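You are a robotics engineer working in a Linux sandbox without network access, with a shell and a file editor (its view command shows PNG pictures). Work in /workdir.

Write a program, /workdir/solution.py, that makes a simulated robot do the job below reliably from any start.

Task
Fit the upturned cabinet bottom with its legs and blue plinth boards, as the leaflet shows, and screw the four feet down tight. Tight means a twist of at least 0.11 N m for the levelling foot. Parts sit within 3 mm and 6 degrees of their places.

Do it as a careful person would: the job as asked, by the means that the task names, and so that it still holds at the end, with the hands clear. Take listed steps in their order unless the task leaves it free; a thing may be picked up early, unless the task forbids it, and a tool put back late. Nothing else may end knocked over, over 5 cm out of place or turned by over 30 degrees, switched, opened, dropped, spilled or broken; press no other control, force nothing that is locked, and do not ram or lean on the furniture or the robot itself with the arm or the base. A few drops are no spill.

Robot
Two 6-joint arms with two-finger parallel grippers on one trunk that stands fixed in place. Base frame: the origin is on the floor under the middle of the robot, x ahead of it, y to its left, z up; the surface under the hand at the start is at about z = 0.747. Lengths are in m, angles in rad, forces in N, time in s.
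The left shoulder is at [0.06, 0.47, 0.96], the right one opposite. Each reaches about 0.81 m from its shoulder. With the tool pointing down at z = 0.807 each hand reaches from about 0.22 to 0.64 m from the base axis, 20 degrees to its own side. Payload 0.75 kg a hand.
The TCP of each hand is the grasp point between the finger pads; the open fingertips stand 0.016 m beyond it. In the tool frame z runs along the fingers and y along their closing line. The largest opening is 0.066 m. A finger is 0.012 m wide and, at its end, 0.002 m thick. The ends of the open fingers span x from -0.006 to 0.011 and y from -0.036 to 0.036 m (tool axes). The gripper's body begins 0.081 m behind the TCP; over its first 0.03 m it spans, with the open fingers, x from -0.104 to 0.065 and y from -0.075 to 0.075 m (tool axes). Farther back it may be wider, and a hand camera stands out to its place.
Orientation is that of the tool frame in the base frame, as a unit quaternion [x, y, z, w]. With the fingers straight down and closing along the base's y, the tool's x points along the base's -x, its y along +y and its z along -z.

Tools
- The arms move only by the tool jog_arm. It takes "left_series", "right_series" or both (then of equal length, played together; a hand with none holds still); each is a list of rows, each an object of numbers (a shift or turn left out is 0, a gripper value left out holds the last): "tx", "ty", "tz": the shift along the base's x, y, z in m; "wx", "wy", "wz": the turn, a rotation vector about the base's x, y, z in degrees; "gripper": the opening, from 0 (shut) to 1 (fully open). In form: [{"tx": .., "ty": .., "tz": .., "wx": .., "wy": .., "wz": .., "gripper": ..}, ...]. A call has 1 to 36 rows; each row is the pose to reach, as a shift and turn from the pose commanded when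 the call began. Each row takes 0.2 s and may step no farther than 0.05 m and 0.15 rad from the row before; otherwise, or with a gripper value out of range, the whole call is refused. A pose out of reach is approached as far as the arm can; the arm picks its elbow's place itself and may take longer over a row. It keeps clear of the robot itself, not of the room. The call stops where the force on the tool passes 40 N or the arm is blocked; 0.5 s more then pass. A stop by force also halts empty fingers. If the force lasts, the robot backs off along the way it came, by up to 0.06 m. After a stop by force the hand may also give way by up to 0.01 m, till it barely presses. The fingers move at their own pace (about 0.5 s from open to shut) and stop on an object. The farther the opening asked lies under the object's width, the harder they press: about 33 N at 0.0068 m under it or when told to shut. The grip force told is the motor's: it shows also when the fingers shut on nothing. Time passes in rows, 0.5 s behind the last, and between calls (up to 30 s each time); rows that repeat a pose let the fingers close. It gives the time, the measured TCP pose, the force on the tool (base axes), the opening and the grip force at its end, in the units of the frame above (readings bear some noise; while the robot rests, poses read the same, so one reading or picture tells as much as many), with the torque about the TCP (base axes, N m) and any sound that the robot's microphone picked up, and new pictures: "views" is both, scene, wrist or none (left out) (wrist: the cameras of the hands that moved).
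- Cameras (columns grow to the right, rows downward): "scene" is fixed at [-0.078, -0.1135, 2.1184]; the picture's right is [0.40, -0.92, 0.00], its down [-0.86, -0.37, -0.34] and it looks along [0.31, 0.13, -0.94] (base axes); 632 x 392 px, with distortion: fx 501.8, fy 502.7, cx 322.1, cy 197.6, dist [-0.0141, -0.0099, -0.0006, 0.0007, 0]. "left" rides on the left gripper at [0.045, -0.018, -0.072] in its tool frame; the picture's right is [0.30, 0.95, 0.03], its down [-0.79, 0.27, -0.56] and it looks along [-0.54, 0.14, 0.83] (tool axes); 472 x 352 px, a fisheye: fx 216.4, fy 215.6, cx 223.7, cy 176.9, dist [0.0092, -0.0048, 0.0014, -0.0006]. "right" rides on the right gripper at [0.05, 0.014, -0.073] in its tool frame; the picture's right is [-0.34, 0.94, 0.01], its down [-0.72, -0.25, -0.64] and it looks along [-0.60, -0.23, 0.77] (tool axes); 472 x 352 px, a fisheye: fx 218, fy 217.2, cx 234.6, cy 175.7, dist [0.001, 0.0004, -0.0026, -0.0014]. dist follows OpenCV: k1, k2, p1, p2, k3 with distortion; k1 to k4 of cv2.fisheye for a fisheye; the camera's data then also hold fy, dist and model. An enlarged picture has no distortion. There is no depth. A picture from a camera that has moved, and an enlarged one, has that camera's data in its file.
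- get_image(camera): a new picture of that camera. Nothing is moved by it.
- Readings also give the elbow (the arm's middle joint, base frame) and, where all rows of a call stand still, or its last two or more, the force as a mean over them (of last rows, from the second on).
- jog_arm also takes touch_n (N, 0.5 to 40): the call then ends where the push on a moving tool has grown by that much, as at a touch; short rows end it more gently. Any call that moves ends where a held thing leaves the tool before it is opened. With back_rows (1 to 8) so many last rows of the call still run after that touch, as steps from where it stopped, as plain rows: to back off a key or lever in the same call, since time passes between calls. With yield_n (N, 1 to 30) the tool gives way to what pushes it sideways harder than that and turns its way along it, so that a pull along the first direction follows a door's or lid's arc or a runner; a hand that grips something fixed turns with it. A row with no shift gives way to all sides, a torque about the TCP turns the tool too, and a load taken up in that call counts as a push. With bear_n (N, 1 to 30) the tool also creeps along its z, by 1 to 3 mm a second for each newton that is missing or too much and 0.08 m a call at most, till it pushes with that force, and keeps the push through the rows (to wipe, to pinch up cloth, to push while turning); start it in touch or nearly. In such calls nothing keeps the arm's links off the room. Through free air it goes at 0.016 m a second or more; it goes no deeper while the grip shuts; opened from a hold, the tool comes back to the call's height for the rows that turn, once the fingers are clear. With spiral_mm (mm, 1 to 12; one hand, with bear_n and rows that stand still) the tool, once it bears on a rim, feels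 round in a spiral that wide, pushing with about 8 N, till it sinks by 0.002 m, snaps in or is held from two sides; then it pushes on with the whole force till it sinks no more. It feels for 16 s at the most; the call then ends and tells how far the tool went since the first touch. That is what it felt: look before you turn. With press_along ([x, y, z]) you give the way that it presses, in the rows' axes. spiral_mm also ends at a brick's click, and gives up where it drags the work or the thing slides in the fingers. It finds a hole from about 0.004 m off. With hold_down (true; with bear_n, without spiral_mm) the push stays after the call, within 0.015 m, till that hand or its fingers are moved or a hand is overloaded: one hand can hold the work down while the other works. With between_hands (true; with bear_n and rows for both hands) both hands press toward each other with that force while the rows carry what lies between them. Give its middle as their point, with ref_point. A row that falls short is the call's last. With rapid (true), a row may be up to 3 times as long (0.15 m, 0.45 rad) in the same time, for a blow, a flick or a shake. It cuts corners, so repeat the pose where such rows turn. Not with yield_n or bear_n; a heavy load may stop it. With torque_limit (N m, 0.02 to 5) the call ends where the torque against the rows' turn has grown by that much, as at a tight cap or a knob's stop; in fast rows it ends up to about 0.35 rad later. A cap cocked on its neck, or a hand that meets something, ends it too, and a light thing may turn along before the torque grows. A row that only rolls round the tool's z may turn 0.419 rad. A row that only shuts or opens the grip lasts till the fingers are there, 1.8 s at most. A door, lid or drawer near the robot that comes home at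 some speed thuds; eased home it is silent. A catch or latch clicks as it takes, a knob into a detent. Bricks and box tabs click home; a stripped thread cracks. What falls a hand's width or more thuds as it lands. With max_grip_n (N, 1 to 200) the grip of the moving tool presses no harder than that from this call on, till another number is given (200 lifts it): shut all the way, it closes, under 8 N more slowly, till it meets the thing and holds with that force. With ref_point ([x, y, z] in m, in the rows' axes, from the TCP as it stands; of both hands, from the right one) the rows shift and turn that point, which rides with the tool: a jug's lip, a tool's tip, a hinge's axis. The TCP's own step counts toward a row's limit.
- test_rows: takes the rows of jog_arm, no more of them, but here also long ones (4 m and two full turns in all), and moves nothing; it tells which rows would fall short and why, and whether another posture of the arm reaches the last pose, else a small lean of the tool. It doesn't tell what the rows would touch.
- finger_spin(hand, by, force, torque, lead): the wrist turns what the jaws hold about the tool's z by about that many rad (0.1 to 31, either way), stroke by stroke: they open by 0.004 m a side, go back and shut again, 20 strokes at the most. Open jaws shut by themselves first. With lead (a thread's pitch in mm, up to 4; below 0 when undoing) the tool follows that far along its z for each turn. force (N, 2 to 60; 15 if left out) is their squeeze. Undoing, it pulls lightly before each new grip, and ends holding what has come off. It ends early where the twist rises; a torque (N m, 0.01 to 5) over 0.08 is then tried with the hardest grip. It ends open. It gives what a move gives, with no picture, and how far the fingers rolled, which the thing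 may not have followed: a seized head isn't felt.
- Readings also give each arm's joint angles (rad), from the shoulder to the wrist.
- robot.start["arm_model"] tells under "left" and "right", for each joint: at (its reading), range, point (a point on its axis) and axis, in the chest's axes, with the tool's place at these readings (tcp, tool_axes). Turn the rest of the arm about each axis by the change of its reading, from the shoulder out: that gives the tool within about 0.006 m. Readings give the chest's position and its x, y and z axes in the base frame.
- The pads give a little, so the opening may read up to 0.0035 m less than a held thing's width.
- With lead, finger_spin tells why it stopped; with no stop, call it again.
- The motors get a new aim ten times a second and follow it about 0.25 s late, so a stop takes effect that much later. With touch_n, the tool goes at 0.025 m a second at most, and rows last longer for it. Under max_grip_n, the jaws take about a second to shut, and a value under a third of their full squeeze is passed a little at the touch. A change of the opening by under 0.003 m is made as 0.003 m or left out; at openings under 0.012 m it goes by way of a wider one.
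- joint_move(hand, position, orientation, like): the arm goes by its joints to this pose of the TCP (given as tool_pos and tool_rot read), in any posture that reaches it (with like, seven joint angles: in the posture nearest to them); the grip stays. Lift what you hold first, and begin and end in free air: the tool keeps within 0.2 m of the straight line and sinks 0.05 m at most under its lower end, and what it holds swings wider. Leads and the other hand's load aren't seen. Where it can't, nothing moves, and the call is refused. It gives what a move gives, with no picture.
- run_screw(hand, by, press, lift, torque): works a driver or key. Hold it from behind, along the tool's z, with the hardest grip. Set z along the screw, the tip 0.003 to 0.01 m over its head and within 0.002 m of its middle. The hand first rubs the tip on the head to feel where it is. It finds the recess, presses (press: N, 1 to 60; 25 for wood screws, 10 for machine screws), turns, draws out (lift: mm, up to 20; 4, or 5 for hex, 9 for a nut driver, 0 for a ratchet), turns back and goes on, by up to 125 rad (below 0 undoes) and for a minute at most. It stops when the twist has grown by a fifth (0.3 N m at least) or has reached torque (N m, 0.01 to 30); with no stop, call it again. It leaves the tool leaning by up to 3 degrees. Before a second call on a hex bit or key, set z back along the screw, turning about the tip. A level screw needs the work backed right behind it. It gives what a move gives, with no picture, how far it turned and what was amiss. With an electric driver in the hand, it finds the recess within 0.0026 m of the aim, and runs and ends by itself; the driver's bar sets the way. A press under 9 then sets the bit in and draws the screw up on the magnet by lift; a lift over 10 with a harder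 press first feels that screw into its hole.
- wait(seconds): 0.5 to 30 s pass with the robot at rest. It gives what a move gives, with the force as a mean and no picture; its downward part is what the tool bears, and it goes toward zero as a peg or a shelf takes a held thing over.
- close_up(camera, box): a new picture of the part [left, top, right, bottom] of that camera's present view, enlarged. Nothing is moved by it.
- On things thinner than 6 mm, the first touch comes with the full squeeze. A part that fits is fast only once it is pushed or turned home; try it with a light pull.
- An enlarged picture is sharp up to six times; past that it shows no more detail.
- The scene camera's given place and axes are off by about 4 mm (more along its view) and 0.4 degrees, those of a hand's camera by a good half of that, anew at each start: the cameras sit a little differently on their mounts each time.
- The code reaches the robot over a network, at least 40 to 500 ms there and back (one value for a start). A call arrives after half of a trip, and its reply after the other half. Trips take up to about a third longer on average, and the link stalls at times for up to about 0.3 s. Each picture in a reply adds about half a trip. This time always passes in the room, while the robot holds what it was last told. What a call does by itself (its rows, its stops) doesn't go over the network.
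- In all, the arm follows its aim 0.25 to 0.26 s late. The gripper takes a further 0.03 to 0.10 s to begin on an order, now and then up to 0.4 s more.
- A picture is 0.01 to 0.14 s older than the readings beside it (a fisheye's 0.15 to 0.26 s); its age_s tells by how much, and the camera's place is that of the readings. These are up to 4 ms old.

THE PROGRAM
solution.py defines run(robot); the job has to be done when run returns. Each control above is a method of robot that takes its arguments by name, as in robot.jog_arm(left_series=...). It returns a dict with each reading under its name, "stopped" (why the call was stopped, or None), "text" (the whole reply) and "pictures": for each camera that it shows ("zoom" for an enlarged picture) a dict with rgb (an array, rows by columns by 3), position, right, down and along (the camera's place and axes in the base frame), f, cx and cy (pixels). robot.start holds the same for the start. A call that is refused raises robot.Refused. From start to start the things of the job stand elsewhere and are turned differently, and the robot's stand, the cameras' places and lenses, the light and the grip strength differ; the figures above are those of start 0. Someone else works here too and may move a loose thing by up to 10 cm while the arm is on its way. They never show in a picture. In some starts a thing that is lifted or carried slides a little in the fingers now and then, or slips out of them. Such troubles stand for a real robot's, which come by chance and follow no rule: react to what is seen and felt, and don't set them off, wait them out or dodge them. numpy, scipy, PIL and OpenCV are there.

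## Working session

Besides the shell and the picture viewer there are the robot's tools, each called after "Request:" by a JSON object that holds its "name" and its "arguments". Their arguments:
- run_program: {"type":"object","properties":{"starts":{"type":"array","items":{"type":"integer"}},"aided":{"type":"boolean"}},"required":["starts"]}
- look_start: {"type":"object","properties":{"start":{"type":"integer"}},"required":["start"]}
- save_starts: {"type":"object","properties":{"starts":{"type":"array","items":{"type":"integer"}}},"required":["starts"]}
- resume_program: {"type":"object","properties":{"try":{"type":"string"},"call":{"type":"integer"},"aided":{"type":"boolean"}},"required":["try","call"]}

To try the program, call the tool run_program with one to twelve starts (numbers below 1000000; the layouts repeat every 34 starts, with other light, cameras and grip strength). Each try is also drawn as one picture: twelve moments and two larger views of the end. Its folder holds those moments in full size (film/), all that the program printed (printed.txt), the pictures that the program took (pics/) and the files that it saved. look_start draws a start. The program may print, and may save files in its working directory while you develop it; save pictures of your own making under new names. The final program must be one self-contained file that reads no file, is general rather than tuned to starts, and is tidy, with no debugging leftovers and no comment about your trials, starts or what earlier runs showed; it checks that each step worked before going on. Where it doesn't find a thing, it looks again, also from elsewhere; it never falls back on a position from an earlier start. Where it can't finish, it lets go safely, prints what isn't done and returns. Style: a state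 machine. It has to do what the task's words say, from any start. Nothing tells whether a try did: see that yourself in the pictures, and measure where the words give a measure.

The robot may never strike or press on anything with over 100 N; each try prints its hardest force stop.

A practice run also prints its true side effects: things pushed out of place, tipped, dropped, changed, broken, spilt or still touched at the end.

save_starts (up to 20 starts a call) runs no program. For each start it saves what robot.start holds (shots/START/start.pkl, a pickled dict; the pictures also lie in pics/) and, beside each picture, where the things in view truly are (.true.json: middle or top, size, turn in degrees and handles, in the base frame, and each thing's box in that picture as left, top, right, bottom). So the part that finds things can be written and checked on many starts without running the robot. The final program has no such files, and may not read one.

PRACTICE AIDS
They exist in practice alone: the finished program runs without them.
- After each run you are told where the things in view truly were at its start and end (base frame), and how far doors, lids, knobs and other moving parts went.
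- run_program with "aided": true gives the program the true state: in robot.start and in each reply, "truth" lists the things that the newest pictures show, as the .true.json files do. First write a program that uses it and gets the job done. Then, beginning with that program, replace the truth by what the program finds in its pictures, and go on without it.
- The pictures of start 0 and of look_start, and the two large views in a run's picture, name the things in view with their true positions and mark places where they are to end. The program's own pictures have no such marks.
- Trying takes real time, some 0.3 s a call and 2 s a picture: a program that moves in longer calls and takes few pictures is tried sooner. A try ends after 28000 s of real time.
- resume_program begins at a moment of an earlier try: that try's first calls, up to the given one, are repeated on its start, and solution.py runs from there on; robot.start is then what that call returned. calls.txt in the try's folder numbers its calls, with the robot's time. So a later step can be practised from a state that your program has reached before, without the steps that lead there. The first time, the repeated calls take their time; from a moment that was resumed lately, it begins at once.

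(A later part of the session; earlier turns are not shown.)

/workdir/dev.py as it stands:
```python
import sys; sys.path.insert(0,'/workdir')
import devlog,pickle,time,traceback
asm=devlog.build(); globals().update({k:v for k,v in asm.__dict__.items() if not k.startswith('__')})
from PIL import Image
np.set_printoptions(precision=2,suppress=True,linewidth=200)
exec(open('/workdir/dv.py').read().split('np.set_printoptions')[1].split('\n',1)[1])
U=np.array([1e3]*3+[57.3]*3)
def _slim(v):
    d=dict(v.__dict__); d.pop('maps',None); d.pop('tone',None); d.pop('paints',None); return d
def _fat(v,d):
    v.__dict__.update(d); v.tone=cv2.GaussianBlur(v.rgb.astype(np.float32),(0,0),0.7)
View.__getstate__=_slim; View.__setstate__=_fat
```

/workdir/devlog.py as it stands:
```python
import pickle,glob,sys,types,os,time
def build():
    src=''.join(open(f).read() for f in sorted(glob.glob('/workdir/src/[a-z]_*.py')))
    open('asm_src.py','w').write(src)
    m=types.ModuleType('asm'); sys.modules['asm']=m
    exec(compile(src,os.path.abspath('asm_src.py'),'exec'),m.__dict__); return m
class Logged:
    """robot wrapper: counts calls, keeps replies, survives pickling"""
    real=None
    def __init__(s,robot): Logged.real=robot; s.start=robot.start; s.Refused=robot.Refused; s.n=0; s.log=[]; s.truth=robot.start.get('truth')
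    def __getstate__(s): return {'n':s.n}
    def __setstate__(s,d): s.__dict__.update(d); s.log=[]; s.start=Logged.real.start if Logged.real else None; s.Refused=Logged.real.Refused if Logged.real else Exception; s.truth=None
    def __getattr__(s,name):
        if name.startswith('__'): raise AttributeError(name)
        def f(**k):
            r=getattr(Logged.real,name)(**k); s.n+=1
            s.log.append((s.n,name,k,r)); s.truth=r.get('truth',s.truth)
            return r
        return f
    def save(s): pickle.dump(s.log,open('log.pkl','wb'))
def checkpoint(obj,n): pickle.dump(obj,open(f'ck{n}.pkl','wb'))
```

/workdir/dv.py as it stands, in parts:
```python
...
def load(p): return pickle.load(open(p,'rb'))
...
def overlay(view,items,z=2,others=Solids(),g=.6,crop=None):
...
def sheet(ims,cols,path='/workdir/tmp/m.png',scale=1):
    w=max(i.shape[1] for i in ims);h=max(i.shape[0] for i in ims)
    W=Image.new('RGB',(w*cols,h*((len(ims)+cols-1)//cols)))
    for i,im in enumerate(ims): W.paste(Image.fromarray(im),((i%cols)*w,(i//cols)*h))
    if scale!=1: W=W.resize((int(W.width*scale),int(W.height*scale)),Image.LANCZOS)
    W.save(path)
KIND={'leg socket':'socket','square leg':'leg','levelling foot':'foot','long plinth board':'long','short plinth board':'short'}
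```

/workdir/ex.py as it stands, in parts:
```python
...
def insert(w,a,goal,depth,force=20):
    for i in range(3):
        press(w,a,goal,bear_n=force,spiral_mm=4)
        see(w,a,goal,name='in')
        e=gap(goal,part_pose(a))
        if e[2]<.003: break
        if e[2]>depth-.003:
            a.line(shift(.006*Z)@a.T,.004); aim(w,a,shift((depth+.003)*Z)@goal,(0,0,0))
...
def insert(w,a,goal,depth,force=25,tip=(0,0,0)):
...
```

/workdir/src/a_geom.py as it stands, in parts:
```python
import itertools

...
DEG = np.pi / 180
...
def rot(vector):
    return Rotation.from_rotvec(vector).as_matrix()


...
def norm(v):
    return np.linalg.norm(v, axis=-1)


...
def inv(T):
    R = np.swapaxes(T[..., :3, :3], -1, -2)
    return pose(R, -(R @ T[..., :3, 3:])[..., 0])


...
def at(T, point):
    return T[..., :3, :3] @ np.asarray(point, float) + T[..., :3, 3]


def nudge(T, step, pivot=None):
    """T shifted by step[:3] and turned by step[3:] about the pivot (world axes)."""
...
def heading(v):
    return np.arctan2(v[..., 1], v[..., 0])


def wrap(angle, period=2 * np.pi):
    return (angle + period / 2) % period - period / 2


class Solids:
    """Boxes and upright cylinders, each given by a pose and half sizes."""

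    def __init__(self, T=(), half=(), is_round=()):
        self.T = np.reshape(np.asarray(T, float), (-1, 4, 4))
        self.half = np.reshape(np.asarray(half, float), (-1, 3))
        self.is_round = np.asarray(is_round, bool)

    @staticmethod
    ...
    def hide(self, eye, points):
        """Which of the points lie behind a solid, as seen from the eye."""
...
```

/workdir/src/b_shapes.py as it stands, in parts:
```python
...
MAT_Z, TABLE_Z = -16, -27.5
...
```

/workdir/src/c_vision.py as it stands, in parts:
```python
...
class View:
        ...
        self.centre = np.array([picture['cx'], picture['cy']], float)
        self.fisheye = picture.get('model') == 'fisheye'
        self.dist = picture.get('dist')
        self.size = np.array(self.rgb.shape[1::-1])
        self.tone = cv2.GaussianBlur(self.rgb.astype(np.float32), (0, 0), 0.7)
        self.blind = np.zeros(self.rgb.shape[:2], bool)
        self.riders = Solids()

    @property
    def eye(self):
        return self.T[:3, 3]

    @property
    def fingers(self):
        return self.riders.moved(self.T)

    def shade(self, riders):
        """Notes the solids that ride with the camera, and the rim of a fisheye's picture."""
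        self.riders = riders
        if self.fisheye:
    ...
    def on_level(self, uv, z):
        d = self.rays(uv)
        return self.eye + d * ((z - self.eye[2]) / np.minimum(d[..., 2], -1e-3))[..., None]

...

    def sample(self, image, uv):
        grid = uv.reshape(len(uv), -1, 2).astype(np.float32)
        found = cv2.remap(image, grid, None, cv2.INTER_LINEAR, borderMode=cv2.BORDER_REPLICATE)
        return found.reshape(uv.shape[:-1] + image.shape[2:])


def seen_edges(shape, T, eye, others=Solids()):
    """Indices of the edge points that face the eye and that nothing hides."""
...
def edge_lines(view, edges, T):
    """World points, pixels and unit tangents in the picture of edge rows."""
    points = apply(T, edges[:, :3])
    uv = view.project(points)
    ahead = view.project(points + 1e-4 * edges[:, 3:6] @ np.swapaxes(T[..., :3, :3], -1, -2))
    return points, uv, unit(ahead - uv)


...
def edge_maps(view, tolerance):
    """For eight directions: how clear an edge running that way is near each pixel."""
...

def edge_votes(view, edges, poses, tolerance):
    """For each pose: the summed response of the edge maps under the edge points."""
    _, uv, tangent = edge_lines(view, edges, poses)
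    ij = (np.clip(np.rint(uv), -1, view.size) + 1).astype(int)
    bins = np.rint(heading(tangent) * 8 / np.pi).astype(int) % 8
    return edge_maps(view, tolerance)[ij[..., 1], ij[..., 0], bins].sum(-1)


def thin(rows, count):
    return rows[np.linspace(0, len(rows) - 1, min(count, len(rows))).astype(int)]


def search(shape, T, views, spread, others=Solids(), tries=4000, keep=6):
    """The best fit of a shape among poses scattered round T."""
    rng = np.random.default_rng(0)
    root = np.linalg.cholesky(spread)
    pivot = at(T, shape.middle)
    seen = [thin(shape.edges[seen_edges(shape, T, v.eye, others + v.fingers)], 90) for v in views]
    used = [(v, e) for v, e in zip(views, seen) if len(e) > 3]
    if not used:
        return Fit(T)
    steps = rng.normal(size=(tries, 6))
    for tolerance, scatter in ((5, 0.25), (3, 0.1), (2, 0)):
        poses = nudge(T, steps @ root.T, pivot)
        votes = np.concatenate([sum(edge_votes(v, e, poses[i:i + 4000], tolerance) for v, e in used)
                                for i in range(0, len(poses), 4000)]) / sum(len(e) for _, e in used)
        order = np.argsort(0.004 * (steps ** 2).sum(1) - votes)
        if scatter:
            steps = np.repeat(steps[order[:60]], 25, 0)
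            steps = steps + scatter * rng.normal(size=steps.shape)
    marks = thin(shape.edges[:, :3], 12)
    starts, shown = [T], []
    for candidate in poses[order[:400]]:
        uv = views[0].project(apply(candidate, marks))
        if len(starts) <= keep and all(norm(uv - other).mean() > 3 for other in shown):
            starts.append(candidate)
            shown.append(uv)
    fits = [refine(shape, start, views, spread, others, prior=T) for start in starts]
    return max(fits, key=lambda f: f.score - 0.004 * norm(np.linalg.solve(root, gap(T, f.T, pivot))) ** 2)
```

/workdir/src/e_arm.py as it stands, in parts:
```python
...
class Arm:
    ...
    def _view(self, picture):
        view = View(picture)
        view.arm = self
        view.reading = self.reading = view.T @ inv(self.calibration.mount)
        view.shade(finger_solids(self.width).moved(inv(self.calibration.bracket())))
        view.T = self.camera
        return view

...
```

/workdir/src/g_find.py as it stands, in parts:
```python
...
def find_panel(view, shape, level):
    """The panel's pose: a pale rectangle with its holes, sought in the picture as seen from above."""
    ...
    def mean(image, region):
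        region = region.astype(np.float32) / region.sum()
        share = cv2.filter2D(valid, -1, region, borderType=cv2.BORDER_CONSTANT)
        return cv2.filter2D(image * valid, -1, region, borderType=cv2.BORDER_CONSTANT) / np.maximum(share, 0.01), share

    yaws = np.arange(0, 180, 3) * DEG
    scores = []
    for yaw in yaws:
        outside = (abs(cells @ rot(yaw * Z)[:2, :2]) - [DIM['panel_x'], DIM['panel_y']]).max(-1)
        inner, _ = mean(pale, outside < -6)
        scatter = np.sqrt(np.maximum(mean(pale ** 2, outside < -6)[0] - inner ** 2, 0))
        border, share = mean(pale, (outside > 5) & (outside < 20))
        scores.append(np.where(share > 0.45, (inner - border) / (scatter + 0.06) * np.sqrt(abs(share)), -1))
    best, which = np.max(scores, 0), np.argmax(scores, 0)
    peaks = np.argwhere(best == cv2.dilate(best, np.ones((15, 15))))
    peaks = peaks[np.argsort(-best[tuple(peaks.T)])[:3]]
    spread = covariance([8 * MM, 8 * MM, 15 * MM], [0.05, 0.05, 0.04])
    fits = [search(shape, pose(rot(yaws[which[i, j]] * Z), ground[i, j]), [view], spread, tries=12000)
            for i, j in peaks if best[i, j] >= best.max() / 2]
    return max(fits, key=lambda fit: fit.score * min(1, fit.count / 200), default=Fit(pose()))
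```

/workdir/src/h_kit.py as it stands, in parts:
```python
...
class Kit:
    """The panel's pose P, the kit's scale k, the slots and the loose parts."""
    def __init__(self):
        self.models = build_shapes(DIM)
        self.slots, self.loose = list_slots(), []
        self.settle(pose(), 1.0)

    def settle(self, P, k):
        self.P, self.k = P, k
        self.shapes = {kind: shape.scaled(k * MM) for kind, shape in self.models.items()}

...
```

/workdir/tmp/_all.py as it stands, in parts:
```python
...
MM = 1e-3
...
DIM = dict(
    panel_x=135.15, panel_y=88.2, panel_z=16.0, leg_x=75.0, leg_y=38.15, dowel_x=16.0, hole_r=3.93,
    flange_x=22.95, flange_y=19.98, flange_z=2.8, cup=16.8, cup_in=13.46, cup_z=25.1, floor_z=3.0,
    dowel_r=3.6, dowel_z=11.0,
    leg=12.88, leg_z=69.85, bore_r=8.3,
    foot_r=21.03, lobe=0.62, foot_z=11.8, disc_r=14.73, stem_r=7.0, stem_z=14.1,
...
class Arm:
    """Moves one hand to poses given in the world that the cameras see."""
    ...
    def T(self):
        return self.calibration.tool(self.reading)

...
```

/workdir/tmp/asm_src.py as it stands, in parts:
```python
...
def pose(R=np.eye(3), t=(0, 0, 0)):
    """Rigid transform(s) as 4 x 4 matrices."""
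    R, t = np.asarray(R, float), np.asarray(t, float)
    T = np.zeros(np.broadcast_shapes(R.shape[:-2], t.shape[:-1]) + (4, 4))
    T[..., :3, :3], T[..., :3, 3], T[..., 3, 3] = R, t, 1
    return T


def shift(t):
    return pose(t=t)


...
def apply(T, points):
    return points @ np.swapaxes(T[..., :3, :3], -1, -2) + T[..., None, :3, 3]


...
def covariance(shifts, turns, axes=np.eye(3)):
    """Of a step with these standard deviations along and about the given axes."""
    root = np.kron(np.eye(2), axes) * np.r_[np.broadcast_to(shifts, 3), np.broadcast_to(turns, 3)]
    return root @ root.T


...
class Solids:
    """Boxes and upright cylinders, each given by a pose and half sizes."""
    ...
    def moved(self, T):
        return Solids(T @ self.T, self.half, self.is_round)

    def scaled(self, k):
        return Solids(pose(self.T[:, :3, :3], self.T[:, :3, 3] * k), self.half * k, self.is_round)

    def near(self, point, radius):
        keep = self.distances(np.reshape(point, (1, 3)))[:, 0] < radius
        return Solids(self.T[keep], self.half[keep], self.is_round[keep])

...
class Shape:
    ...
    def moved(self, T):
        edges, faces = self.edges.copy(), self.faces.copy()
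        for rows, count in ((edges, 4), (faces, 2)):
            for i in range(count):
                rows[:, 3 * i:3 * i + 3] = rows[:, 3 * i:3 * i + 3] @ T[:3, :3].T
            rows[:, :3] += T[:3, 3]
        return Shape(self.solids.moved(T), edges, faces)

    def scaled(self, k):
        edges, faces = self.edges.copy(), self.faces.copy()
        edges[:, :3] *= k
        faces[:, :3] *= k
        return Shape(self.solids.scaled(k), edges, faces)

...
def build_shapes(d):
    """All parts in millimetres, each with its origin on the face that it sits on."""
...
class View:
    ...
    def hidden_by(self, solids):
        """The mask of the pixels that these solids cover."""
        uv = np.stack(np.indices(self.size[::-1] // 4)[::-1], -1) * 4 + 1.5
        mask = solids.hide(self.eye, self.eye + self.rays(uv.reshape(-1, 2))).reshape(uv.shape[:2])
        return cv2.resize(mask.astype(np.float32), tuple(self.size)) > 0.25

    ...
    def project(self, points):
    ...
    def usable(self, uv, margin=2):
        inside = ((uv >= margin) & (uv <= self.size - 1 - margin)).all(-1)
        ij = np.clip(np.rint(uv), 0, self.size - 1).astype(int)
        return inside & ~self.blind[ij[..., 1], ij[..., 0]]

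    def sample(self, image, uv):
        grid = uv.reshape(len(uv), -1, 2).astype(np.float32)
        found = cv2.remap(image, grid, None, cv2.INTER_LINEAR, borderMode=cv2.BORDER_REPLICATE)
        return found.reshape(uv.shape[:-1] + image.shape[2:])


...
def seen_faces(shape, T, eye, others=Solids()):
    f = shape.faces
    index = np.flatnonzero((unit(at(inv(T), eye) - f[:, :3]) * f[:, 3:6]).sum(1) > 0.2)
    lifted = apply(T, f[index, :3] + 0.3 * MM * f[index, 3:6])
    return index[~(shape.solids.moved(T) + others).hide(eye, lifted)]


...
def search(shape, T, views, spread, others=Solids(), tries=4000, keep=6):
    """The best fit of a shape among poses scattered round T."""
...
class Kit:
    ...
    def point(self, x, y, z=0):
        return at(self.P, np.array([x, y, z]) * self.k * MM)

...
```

View /workdir/tmp/m.png

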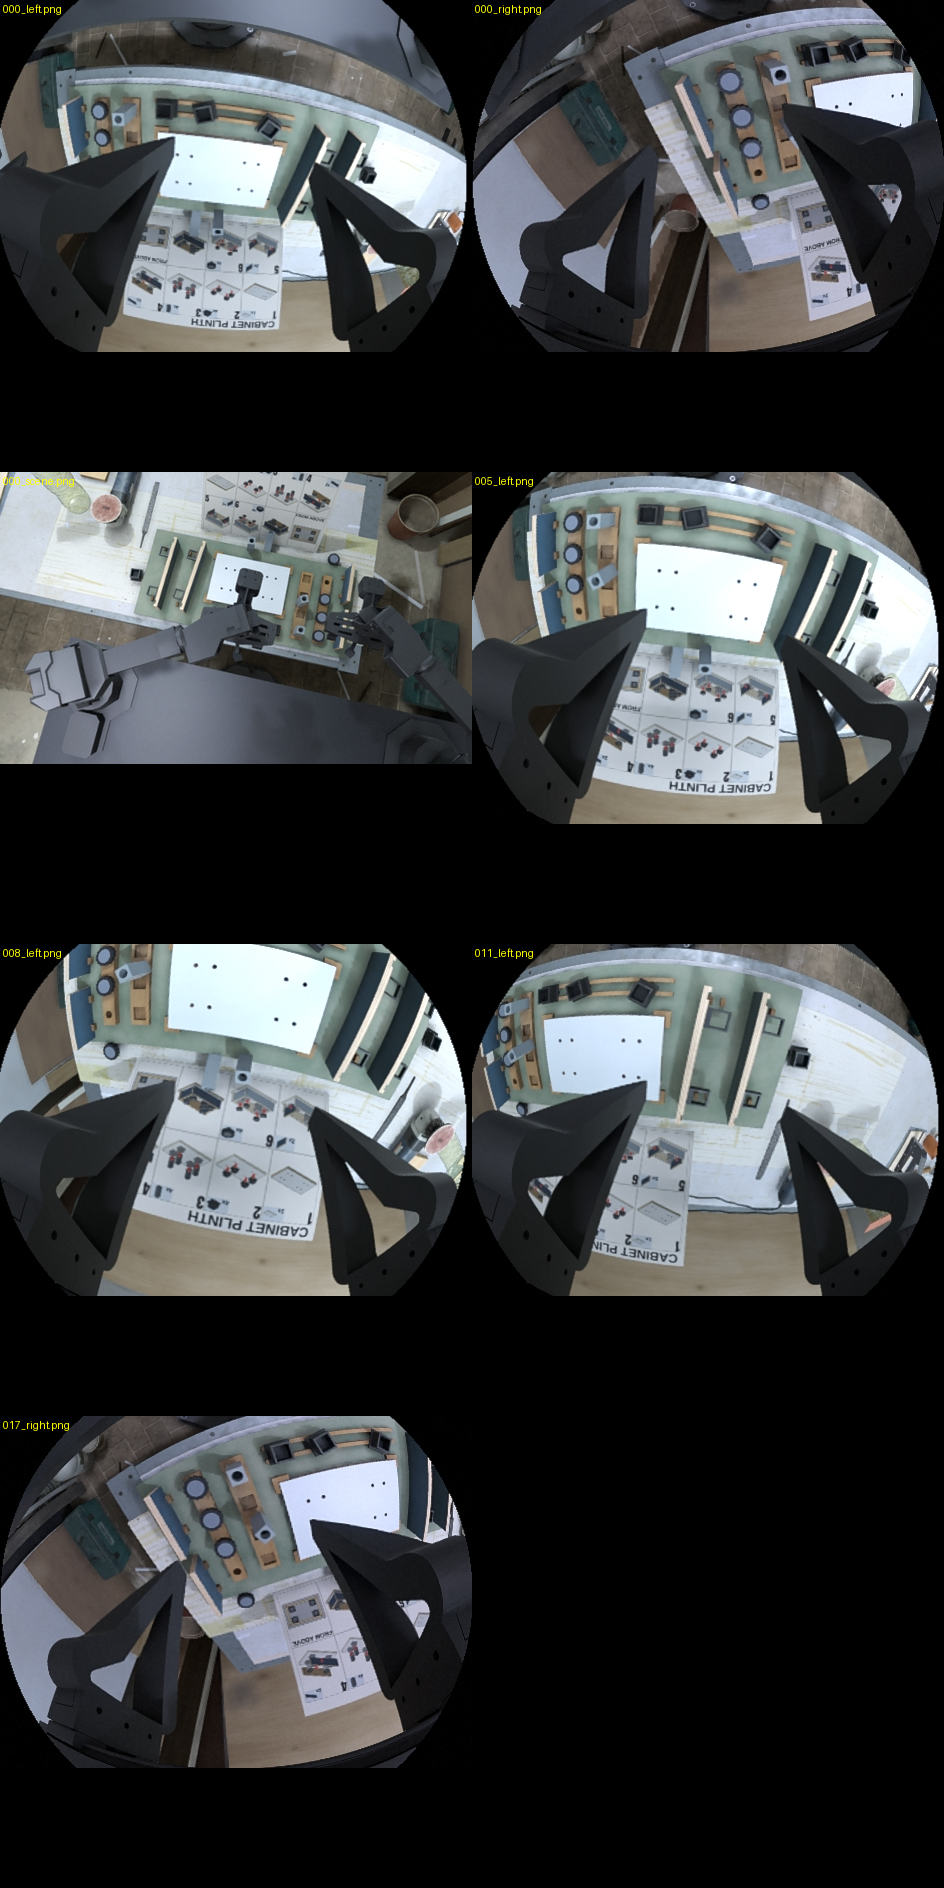

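```bash
cd /workdir; python - <<'E'
p='src/g_find.py'; s=open(p).read()
a=s.index("        inner, _ = mean"); b=s.index("    best, which")
s=s[:a]+"""        inner, shown = mean(pale, outside < -16)
        scatter = np.sqrt(np.maximum(mean(pale ** 2, outside < -16)[0] - inner ** 2, 0))
        border, share = mean(pale, (outside > 4) & (outside < 24))
        scores.append(np.where(np.minimum(share, shown) > 0.55, (inner - border) / (scatter + 0.1), -1))
"""+s[b:]
s=s.replace("[8 * MM, 8 * MM, 15 * MM]","[10 * MM, 10 * MM, 15 * MM]").replace("tries=12000","tries=20000")
open(p,'w').write(s)
E
sed -i 's/self.settle(pose(), 1.0)/self.settle(pose(), 0.96)/' src/h_kit.py
cat > tmp/m5.py <<'E'
exec(open('/workdir/dv.py').read())
import json
SH=build_shapes(DIM); sh=SH['panel'].scaled(.96*MM)
class R: pass
r=R(); r.start=load('shots/10/start.pkl')
for n in ('005_left','008_left','011_left','017_right'):
    a=Arm(r,n[4:]); d=json.load(open(f'runs/018_start10/pics/{n}.json')); d['rgb']=np.array(Image.open(f'runs/018_start10/pics/{n}.png'))[...,:3]
    f=find_panel(a._view(d),sh,.775); print(n,f.score,f.count,f.T[:3,3])
o=[]
for s in range(40):
    r.start=load(f'shots/{s}/start.pkl'); f=find_panel(Arm(r,'left').lens,sh,.775); o.append('%d:%.2f'%(s,f.score))
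print(*o)
E
python tmp/m5.py
```

```text
005_left 0.9391212765608549 326 [0.47 0.11 0.76]
008_left 0.9361497763320688 310 [0.47 0.1  0.76]
011_left 0.9477265826644882 210 [0.48 0.1  0.76]
017_right 0.831798179219227 240 [0.49 0.12 0.76]
0:0.95 1:0.69 2:0.93 3:0.95 4:0.94 5:0.95 6:0.89 7:0.93 8:0.41 9:0.95 10:0.92 11:0.59 12:0.97 13:0.95 14:0.94 15:0.89 16:0.90 17:0.96 18:0.93 19:0.94 20:0.93 21:0.96 22:0.92 23:0.93 24:0.94 25:0.96 26:0.93 27:0.96 28:0.90 29:0.95 30:0.56 31:0.92 32:0.93 33:0.96 34:0.93 35:0.81 36:0.96 37:0.92 38:0.94 39:0.90
```

```bash
cd /workdir; cat > tmp/c1.py <<'E'
import sys; sys.path.insert(0,'/workdir')
import os,glob; os.chdir('/workdir/tmp')
from dev import *
rows=[]
for d in sorted(glob.glob('/workdir/runs/01[78]_*/job.pkl')):
    j=load(d)
    if not j.sightings: continue
    kit=j.kit; parts=[]
    for t in j.truth:
        if t['name'] not in KIND: print(t['name']); continue
        kind=KIND[t['name']]; sh=kit.shapes[kind]
        if t['tilt']>3: continue
        parts.append((kind,pose(rot(t['yaw']*DEG*Z),t['centre'])@shift(-sh.middle)))
    sc=[];ds=[];fitted=[]
    for i,(kind,T) in enumerate(parts):
        oth=sum((kit.shapes[k].solids.moved(U_) for n,(k,U_) in enumerate(parts) if n!=i),Solids()).near(T[:3,3],.15)
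        f=search(kit.shapes[kind],T,j.views,covariance(4*MM,[.005,.005,.03]),oth,tries=500,keep=1); sc.append(f.score); ds.append(gap(T,f.T)[:3]*1e3); fitted.append((kind,f.T,oth))
    print(d[14:26],'score',np.round(np.percentile(sc,[0,20,50,100]),2),'off',np.median(ds,0),np.std(ds,0))
    mat=np.array([kit.point(x,y,-16) for x in range(-370,371,10) for y in range(-130,181,10) if abs(x)>150 or abs(y)>100])
    for v in j.views:
        hid=v.hidden_by(v.fingers); v.blind|=hid
        uv=v.project(mat); m=np.median(np.log(v.sample(v.tone,uv[v.usable(uv)])+5),0)
        uv=v.project(apply(kit.P,kit.shapes['panel'].faces[kit.shapes['panel'].faces[:,5]>.5,:3])); ok=v.usable(uv)
        if ok.sum()>5: rows.append(np.r_[WHITE,1,np.median(np.log(v.sample(v.tone,uv[ok])+5),0),m])
        for kind,T,oth in fitted:
            F=kit.shapes[kind].faces[seen_faces(kit.shapes[kind],T,v.eye,oth)]; uv=v.project(apply(T,F[:,:3])); ok=v.usable(uv); F=F[ok]
            if not len(F): continue
            c=np.log(v.sample(v.tone,uv[ok])+5)
            for mt in range(4):
                for up in (0,1):
                    s=(F[:,6]==mt)&((F[:,5]>.5)==up)
                    if s.sum()>8: rows.append(np.r_[mt+10*(kind=='foot'),up,np.median(c[s],0),m])
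rows=np.array(rows)
for mt in np.unique(rows[:,0]):
    for up in (0,1):
        r=rows[(rows[:,0]==mt)&(rows[:,1]==up)]
        if len(r)<5: continue
        c=r[:,2:5]-r[:,5:]; q=[2,16,50,84,98]
        print(['dark','grey','blue','ply','white'][int(mt)%10],'F' if mt>9 else ' ',up,len(r),'L',np.percentile(c.mean(1),q),'b-r',np.percentile(c[:,2]-c[:,0],q),'g',np.percentile(c[:,1]-(c[:,0]+c[:,2])/2,q))
m=rows[:,5:]; print('mat',np.exp(np.percentile(m.mean(1),q)),np.percentile(m[:,2]-m[:,0],q),np.percentile(m[:,1]-(m[:,0]+m[:,2])/2,q))
E
time python tmp/c1.py
```

```text
017_start0/j score [0.49 0.59 0.7  0.8 ] off [1.   0.14 0.66] [0.65 0.91 0.54]
plinth kit board
017_start1/j score [0.54 0.57 0.61 0.73] off [3.52 2.68 0.73] [0.97 0.99 2.69]
017_start2/j score [0.59 0.63 0.68 0.78] off [ 0.02  0.12 -1.19] [0.62 0.84 0.92]
018_start13/ score [0.54 0.58 0.62 0.73] off [ 1.67  1.71 -1.67] [0.79 1.42 1.44]
018_start14/ score [0.53 0.55 0.58 0.68] off [2.39 1.02 2.63] [1.89 1.14 1.22]
018_start21/ score [0.56 0.61 0.63 0.7 ] off [ 3.35 -1.96 -5.52] [0.27 0.61 1.13]
018_start22/ score [0.63 0.64 0.69 0.75] off [ 0.99  2.12 -3.37] [1.22 0.51 0.61]
018_start24/ score [0.44 0.49 0.58 0.66] off [ 6.14 -3.38  0.5 ] [1.65 1.41 2.15]
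018_start29/ score [0.47 0.51 0.53 0.7 ] off [-4.1  -6.43 -0.45] [2.03 1.27 1.37]
018_start31/ score [0.45 0.56 0.6  0.69] off [ 3.87 -1.47 -0.23] [1.18 0.61 0.99]
018_start49/ score [0.48 0.59 0.64 0.72] off [ 3.28 -7.45 -4.44] [3.26 1.77 1.46]
018_start51/ score [0.44 0.54 0.55 0.63] off [-0.55 -6.66 -3.95] [0.54 0.79 1.37]
018_start54/ score [0.44 0.54 0.59 0.69] off [ 1.12  2.19 -2.03] [2.08 1.01 1.02]
018_start64/ score [0.44 0.54 0.59 0.65] off [-1.08  5.34 -4.06] [2.23 1.25 0.84]
dark   0 353 L [-1.61 -1.28 -0.97 -0.6  -0.01] b-r [-0.07  0.01  0.08  0.15  0.22] g [-0.12 -0.09 -0.05 -0.01  0.02]
dark   1 387 L [-0.89 -0.7  -0.44 -0.13  0.28] b-r [-0.07  0.04  0.1   0.16  0.22] g [-0.12 -0.09 -0.07 -0.03 -0.01]
grey   0 265 L [-0.78 -0.39 -0.19 -0.03  0.16] b-r [-0.14  0.05  0.15  0.23  0.27] g [-0.11 -0.09 -0.06 -0.03  0.01]
grey   1 243 L [-0.24  0.03  0.23  0.45  0.76] b-r [0.06 0.14 0.2  0.24 0.35] g [-0.12 -0.1  -0.08 -0.05 -0.02]
blue   0 241 L [-1.02 -0.85 -0.52 -0.32 -0.14] b-r [0.03 0.26 0.43 0.54 0.67] g [-0.12 -0.09 -0.04 -0.01  0.02]
ply   0 68 L [-0.85 -0.5  -0.22  0.02  0.28] b-r [-0.37 -0.27 -0.18 -0.    0.06] g [-0.09 -0.07 -0.03  0.01  0.04]
ply   1 277 L [-0.22  0.29  0.55  0.71  0.91] b-r [-0.21 -0.13 -0.07  0.03  0.22] g [-0.11 -0.08 -0.06 -0.03 -0.01]
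white   1 98 L [0.52 0.59 0.77 0.93 1.16] b-r [0.06 0.11 0.15 0.2  0.23] g [-0.14 -0.11 -0.09 -0.07 -0.05]
dark F 0 177 L [-1.33 -1.   -0.77 -0.5  -0.24] b-r [-0.29 -0.17 -0.03  0.07  0.18] g [-0.11 -0.08 -0.04 -0.01  0.04]
dark F 1 182 L [-0.71 -0.42 -0.25  0.04  0.5 ] b-r [0.   0.15 0.21 0.25 0.29] g [-0.12 -0.09 -0.07 -0.04 -0.01]
grey F 1 181 L [-0.32  0.07  0.28  0.52  0.82] b-r [0.11 0.19 0.24 0.28 0.33] g [-0.12 -0.09 -0.08 -0.05 -0.03]
mat [ 71.35  86.69 100.3  114.77 129.88] [-0.26 -0.16 -0.1  -0.02  0.05] [0.04 0.06 0.1  0.14 0.16]
real	1m40.704s
user	1m39.565s
sys	0m1.065s
```

```bash
cd /workdir; python - <<'E'
p='src/c_vision.py'; s=open(p).read()
s=s.replace("""    points = apply(T, edges[:, :3])
    uv = view.project(points)
    ahead = view.project(points + 1e-4 * edges[:, 3:6] @""","""    points = apply(T, edges[..., :3])
    uv = view.project(points)
    ahead = view.project(points + 1e-4 * edges[..., 3:6] @""")
s=s.replace('''def thin(rows, count):
    return rows[np.linspace(0, len(rows) - 1, min(count, len(rows))).astype(int)]''','''def thin(rows, count, exactly=False):
    return rows[np.linspace(0, len(rows) - 1, count if exactly else min(count, len(rows))).astype(int)]''')
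s=s.replace('''    def sample(self, image, uv):''','''    def cells(self, uv):
        """Rows and columns in a map of the picture that has a border of one cell."""
        ij = (np.clip(np.rint(uv), -1, self.size) + 1).astype(int)
        return ij[..., 1], ij[..., 0]

    def sample(self, image, uv):''')
a=s.index("def edge_votes"); b=s.index("def thin")
s=s[:a]+'''def edge_votes(view, edges, poses, tolerance):
    """For each pose: the response of the edge maps under each edge point, and its cell."""
    _, uv, tangent = edge_lines(view, edges, poses)
    cells = view.cells(uv)
    return edge_maps(view, tolerance)[cells + (np.rint(heading(tangent) * 8 / np.pi).astype(int) % 8,)], cells


'''+s[b:]
s=s.replace("sum(edge_votes(v, e, poses[i:i + 4000], tolerance) for","sum(edge_votes(v, e, poses[i:i + 4000], tolerance)[0].sum(1) for")
open(p,'w').write(s)
p='src/b_shapes.py'; s=open(p).read()
s=s.replace('''    @property
    def middle(self):''','''    @functools.cached_property
    def middle(self):''').replace('''    @property
    def points(self):
        return np.r_[self.edges[:, :3], self.faces[:, :3]]
''','''    @functools.cached_property
    def points(self):
        return np.r_[self.edges[:, :3], self.faces[:, :3]]

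    @functools.cached_property
    def corners(self):
        return self.points[np.unique((self.points @ all_ways(60).T).argmax(0))]
''')
open(p,'w').write(s)
p='src/a_geom.py'; s=open(p).read()
s=s.replace("import itertools","import functools\nimport itertools").replace('''class Solids:''','''def all_ways(count):
    """Directions spread evenly over the sphere."""
    i = np.arange(count) + 0.5
    z, a = 1 - 2 * i / count, i * np.pi * (3 - 5 ** 0.5)
    return np.c_[np.sqrt(1 - z * z) * np.cos(a), np.sqrt(1 - z * z) * np.sin(a), z]


class Solids:''').replace("return np.linalg.norm(v, axis=-1)","return np.sqrt(np.einsum('...i,...i', v, v))")
open(p,'w').write(s)
E
cat >> src/g_find.py <<'E'


# Mean and spread of each material's brightness, blueness and greenness, as logarithms against the kit board.
PAINTS = np.array([[(-0.70, 0.10, -0.065), (0.42, 0.10, 0.040)], [(0.05, 0.20, -0.075), (0.33, 0.08, 0.035)],
                   [(-0.55, 0.45, -0.040), (0.28, 0.15, 0.045)], [(0.45, -0.08, -0.055), (0.35, 0.10, 0.035)]])
WAYS = all_ways(200)


class Scout:
    """Seeks parts in views whose cameras are known, by their edges and colours."""

    def __init__(self, kit, views):
        self.kit, self.views = kit, views
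        self.rng = np.random.default_rng(len(views))
        self.free, self.paints, self.templates = [], [], {}
        for view in views:
            free = ~(view.blind | view.hidden_by(view.fingers))
            self.free.append(np.pad(free, 1))
            self.paints.append(np.pad(self.paint_maps(view, free), ((1, 1), (1, 1), (0, 2))))

    def paint_maps(self, view, free):
        """For each material: the log odds that a pixel shows it."""
        uv = np.stack(np.indices(free.shape)[::-1], -1)
        x, y, _ = np.moveaxis(apply(inv(self.kit.P), view.on_level(uv, self.kit.point(0, 0, MAT_Z)[2])), -1, 0) / MM
        tone = np.log(view.tone + 5) @ np.array([[1 / 3, -1, -0.5], [1 / 3, 0, 1], [1 / 3, 1, -0.5]], np.float32)
        area = free & (abs(x) < 480) & (abs(y - 25) < 220)
        mat = area & (abs(x) < 350) & (abs(y - 25) < 150) & ((abs(x) > 145) | (abs(y) > 100))
        if mat.sum() < 500:
            return np.zeros(free.shape + (4,), np.float32)
        greener = tone[mat][tone[mat][:, 2] > np.median(tone[mat][:, 2])]
        tone = tone - np.median(greener, 0) + [0.04, 0, 0.015]
        maps = []
        for mean, spread in PAINTS:
            like = np.exp(-0.5 * norm((tone - mean) / spread) ** 2)
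            maps.append(np.log(0.1 + like / (like[area].mean() + 0.1 * like + 1e-3)))
        return np.stack(maps, -1).astype(np.float32)

    def explain(self, solids):
        """Takes the pixels that these solids cover out of the search."""
        for view, free in zip(self.views, self.free):
            free[1:-1, 1:-1] &= ~view.hidden_by(solids)

    def template(self, kind):
        """What a part shows toward each direction: points on its edges and on its faces."""
        if kind not in self.templates:
            shape, edges, faces = self.kit.shapes[kind], [], []
            for way in WAYS:
                eye = shape.middle + 0.4 * way
                edges.append(thin(shape.edges[seen_edges(shape, pose(), eye), :6], 96, True))
                shown = shape.faces[seen_faces(shape, pose(), eye)]
                faces.append(thin(np.repeat(shown, np.rint(5 * abs(shown[:, 3:6] @ way) + 0.5).astype(int), 0), 64, True))
            self.templates[kind] = np.array(edges), np.array(faces)
        return self.templates[kind]

    def evidence(self, kind, poses, tolerance=1, stride=1):
        middle = self.kit.shapes[kind].middle
        edges, faces = (rows[:, ::stride] for rows in self.template(kind))
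        total = np.zeros(len(poses))
        for view, free, paint in zip(self.views, self.free, self.paints):
            index = np.flatnonzero((abs(view.project(at(poses, middle)) - view.size / 2) < view.size / 2 + 20).all(1))
            T = poses[index]
            sight = at(inv(T), view.eye) - middle
            way = (sight @ WAYS.T).argmax(1)
            votes, cells = edge_votes(view, edges[way], T, tolerance)
            lines = ((votes - 0.38 - 0.05 * tolerance) * free[cells]).mean(1)
            cells = view.cells(view.project(apply(T, faces[way, :, :3])))
            colours = (paint[cells + (faces[way, :, 6].astype(int),)] * free[cells]).mean(1)
            total[index] += np.maximum(4 * lines + 0.5 * colours, -0.6) * np.minimum(0.4 / norm(sight), 1) ** 2
        return total

    def seeds(self, kind, upright, count):
        """Random poses where the pictures show the part's colours."""
        kit, shape = self.kit, self.kit.shapes[kind]
        R = rot(self.rng.uniform(-np.pi, np.pi, (12 * count, 1)) * Z)
        if not upright:
            R = Rotation.random(len(R), random_state=self.rng).as_matrix()
        core = shape.middle * [1, 0, 1]
        ground = np.c_[self.rng.uniform((-560, -260), (560, 300), (len(R), 2)), self.rng.uniform(TABLE_Z, 0, len(R))]
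        centres = apply(kit.P, ground * kit.k * MM) - np.outer((R[:, 2] @ (shape.corners - core).T).min(1), Z)
        materials = np.intersect1d(shape.faces[:, 6], range(4)).astype(int)
        votes = -9.0 * kit.leaflet().hide(kit.point(0, 0, 400), centres)
        for view, free, paint in zip(self.views, self.free, self.paints):
            blurred = cv2.GaussianBlur(np.maximum(paint[..., materials].max(-1), -1.2) * free, (0, 0), 2.5)
            votes += blurred[view.cells(view.project(centres))]
        best = np.argsort(-np.minimum(votes, 2) - self.rng.random(len(R)))[:count]
        return pose(R[best], centres[best] - R[best] @ core)

    def distinct(self, kind, poses, scores, count, each):
        """The best poses, of which only so many may lie at one place."""
        order = np.argsort(-scores)[:3000]
        centres = at(poses[order], self.kit.shapes[kind].middle)
        chosen = []
        while len(order) and len(chosen) < count:
            near = norm(centres - centres[0]) < 0.02
            chosen += list(order[near][:each])
            order, centres = order[~near], centres[~near]
        return poses[chosen]

    def candidates(self, kind, upright):
        shape = self.kit.shapes[kind]
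        swing = min(0.3, 0.012 / norm(shape.corners - shape.middle).max())
        tilt = 0 if upright else 1
        scatter = np.array([5 * MM, 5 * MM, 4 * MM, 0.3 * tilt, swing * tilt, swing])
        poses = self.seeds(kind, upright, 20000 if upright else 40000)
        for tolerance, size, count, each in ((3, 1, 300, 10), (2, 0.6, 150, 6), (2, 0.4, 80, 4), (1, 0.2, 40, 3), (1, 0.1, 24, 2)):
            poses = self.distinct(kind, poses, self.evidence(kind, poses, tolerance, tolerance), count, each)
            steps = self.rng.normal(size=(24, len(poses), 6)) * scatter * size
            steps[0] = 0
            poses = (poses @ nudge(pose(), steps.reshape(-1, 6), shape.middle).reshape(24, -1, 4, 4)).reshape(-1, 4, 4)
        return self.distinct(kind, poses, self.evidence(kind, poses), 12, 1)

    def find(self, wanted):
        """Up to the wanted number of parts of each kind: the clear ones first, then those that lie askew."""
        wanted, found, pool = dict(wanted), [], {}
        for upright, least in ((True, 2.5), (False, 1.0)):
            for kind in wanted:
                if wanted[kind]:
                    pool[kind] = np.concatenate([self.candidates(kind, True)] + ([] if upright else [self.candidates(kind, False)]))
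            while any(wanted.values()):
                scores = {kind: self.evidence(kind, pool[kind]) for kind in wanted if wanted[kind]}
                kind = max(scores, key=lambda kind: scores[kind].max())
                if scores[kind].max() < least:
                    break
                found.append((kind, pool[kind][scores[kind].argmax()], scores[kind].max()))
                self.explain(self.kit.shapes[kind].solids.moved(found[-1][1]))
                wanted[kind] -= 1
        return found
E
cat >> src/h_kit.py <<'E'

    def leaflet(self):
        return leaflet().scaled(self.k * MM).moved(self.P)
E
cat > tmp/d1.py <<'E'
import sys; sys.path.insert(0,'/workdir')
import os,glob; os.chdir('/workdir/tmp')
from dev import *
cv2.setNumThreads(1)
ds=[d for d in sorted(glob.glob('/workdir/runs/01[789]_*/job.pkl'))]
if len(sys.argv)>2: ds=ds[int(sys.argv[1])::int(sys.argv[2])]
elif len(sys.argv)>1: ds=[d for d in ds if 'start'+sys.argv[1]+'/' in d]
for d in ds:
    j=load(d)
    if not j.sightings: continue
    kit=Kit(); kit.settle(j.kit.P,j.kit.k); t0=time.time()
    sc=Scout(kit,j.views); found=sc.find(dict(long=2,short=2,leg=4,socket=4,foot=4))
    tr=[t for t in j.truth if t['name'] in KIND]; line=''
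    for kind,T,s in found:
        c=at(T,kit.shapes[kind].middle); t=min(tr,key=lambda t:norm(c-t['centre'])); e=norm(c-t['centre'])*1e3; tilt=np.arccos(min(1,T[2,2]))/DEG
        dy=wrap(heading(T[:3,0])/DEG-t['yaw'],dict(leg=90,socket=180,foot=1,long=360,short=180)[kind]) if t['tilt']<8 else 0
        ok=KIND[t['name']]==kind and e<14 and abs(tilt-t['tilt'])<12 and abs(dy)<15
        line+=' %s%.1f'%(kind[:2],s)+('' if ok and t['tilt']<8 else '[%s%s e%.0f t%.0f/%d y%.0f]'%('ok ' if ok else 'BAD ',KIND[t['name']][:2],e,tilt,t['tilt'],dy))
    print(d[23:26],len(found),'%.0fs'%(time.time()-t0),line,flush=True)
    if len(sys.argv)==2: sheet([overlay(v,[(kit.shapes[k],T) for k,T,s in found],z=1) for v in j.views],3)
E
export OMP_NUM_THREADS=1; (python tmp/d1.py 0 2 > tmp/o0.txt 2>&1 &  python tmp/d1.py 1 2 > tmp/o1.txt 2>&1; wait); cat tmp/o0.txt tmp/o1.txt
```

```text
0/j 16 33s  sh7.1[BAD lo e60 t0/0 y0] le7.1 le6.1 lo5.9 fo5.5 fo5.2 sh5.1 so4.7 fo4.4 le4.1 lo3.6 so3.2[BAD so e12 t0/32 y0] fo3.5[BAD le e98 t127/0 y-0] le2.8[BAD le e80 t112/0 y-31] so2.6[BAD le e89 t53/0 y-68] so2.4
2/j 16 28s  so8.2 so7.0 le6.6 lo6.3 sh6.1 le5.7 fo5.3 le4.9 sh3.9 fo3.7 fo3.4 so3.4 fo3.2 so3.1[BAD so e1 t0/0 y87] lo2.9[BAD lo e16 t119/43 y0] le2.8[BAD le e49 t115/0 y-3]
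13/ 16 16s  so9.9 so8.8 so8.5 sh7.9[BAD lo e58 t0/0 y-1] le6.0 sh5.8 fo5.6 le5.4 le5.3 lo5.0 lo4.9 le4.5 so4.5[BAD so e6 t0/4 y-85] fo4.5 fo3.7 fo3.0[BAD fo e11 t0/44 y0]
21/ 16 17s  sh9.3[BAD lo e56 t0/0 y-0] so8.8 so8.7 sh8.3 so7.5 fo7.3 fo7.3 le7.3 lo6.6 fo6.3 le6.1 le4.7 le3.9 so3.9[BAD so e17 t0/30 y0] lo3.7 fo3.2
24/ 16 32s  so9.0 so8.5 so7.9[BAD so e9 t0/0 y-89] lo6.6 so6.4 fo6.1 le5.9 sh5.7 le5.0 le4.8 le4.4 fo4.2 sh3.5 fo2.8 fo3.5[BAD fo e8 t119/90 y0] lo1.5[BAD lo e40 t83/43 y0]
31/ 16 40s  so8.5 so8.1 fo7.7 fo7.7 lo7.3 sh7.2 so6.2[BAD so e7 t0/0 y-89] so6.0 le5.9 le5.4 sh5.3 le5.3 fo4.4 fo4.3[BAD so e75 t87/3 y0] le4.1[ok le e3 t85/90 y0] lo1.1[BAD sh e165 t90/0 y-106]
51/ 16 26s  so8.6 so8.2 so7.5 sh7.5[BAD lo e62 t0/0 y0] sh6.2[BAD sh e14 t0/0 y1] so5.9[BAD so e14 t0/0 y2] lo5.5 le5.4 le4.7 le4.3 le4.0[BAD so e72 t0/0 y-2] fo3.9 fo3.2 lo2.8 fo3.9[ok fo e6 t41/44 y0] fo2.5
64/ 16 26s  so8.4 so8.2[BAD so e11 t0/0 y-90] sh8.1[BAD lo e63 t0/0 y2] sh7.1 so6.9 fo6.6 so6.6 le5.1 le4.9 le4.8 fo4.7 lo4.3 lo4.1[BAD lo e21 t0/0 y1] fo3.6 le3.1 fo3.1[BAD le e80 t84/0 y-0]
1/j 16 16s  lo6.8 le6.3 fo6.1 fo6.0 le5.8 fo5.7 so5.4 le5.4 lo5.0 sh5.0 fo4.9 so4.8 so4.7 sh4.2 so4.2 le3.9
14/ 16 30s  so8.6 lo8.0 so8.0 so7.0 sh6.5 sh6.1[BAD lo e61 t0/0 y-1] fo5.9 fo5.7 so5.1 le5.0 fo4.6 le4.5 le3.9 lo3.6 le3.4[ok le e7 t88/90 y0] fo2.8[BAD fo e90 t95/0 y0]
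22/ 16 24s  so8.9 so8.8 lo8.4 le7.1 fo7.0 sh6.1 sh6.0 le5.9 so5.5 so5.4 fo5.0 le5.0 le4.9 lo4.1 fo3.9 fo5.6[ok fo e2 t45/44 y0]
29/ 16 16s  so8.5 lo7.5 lo7.0 so6.8 sh5.4 fo5.3 fo4.9 fo4.8 le4.8 sh4.7 so4.4 le4.3 so4.1 le4.1 le2.8 fo2.8[BAD fo e16 t0/44 y0]
49/ 16 25s  so9.5 so9.5 so9.2 lo9.1[BAD lo e17 t0/0 y-1] so7.1 le6.2 sh6.0 fo6.0 fo5.9 le5.8 sh5.7 le5.1 fo3.7 fo3.6 le3.0[BAD so e49 t0/0 y15] lo1.2[BAD fo e187 t107/0 y-83]
54/ 16 18s  so9.2 so9.0 lo7.7 so6.8 lo5.8 sh5.2 le4.0 sh3.9 fo3.8 le3.7 fo3.4[ok fo e2 t0/11 y0] fo3.3 le3.2 so3.0[BAD so e10 t0/98 y0] fo2.8 le2.6
```

```bash
cd /workdir; python tmp/d1.py 49
```

```text
49/ 16 25s  so9.5 so9.5 so9.2 lo9.1[BAD lo e17 t0/0 y-1] so7.1 le6.2 sh6.0 fo6.0 fo5.9 le5.8 sh5.7 le5.1 fo3.7 fo3.6 le3.0[BAD so e49 t0/0 y15] lo1.2[BAD fo e187 t107/0 y-83]
```

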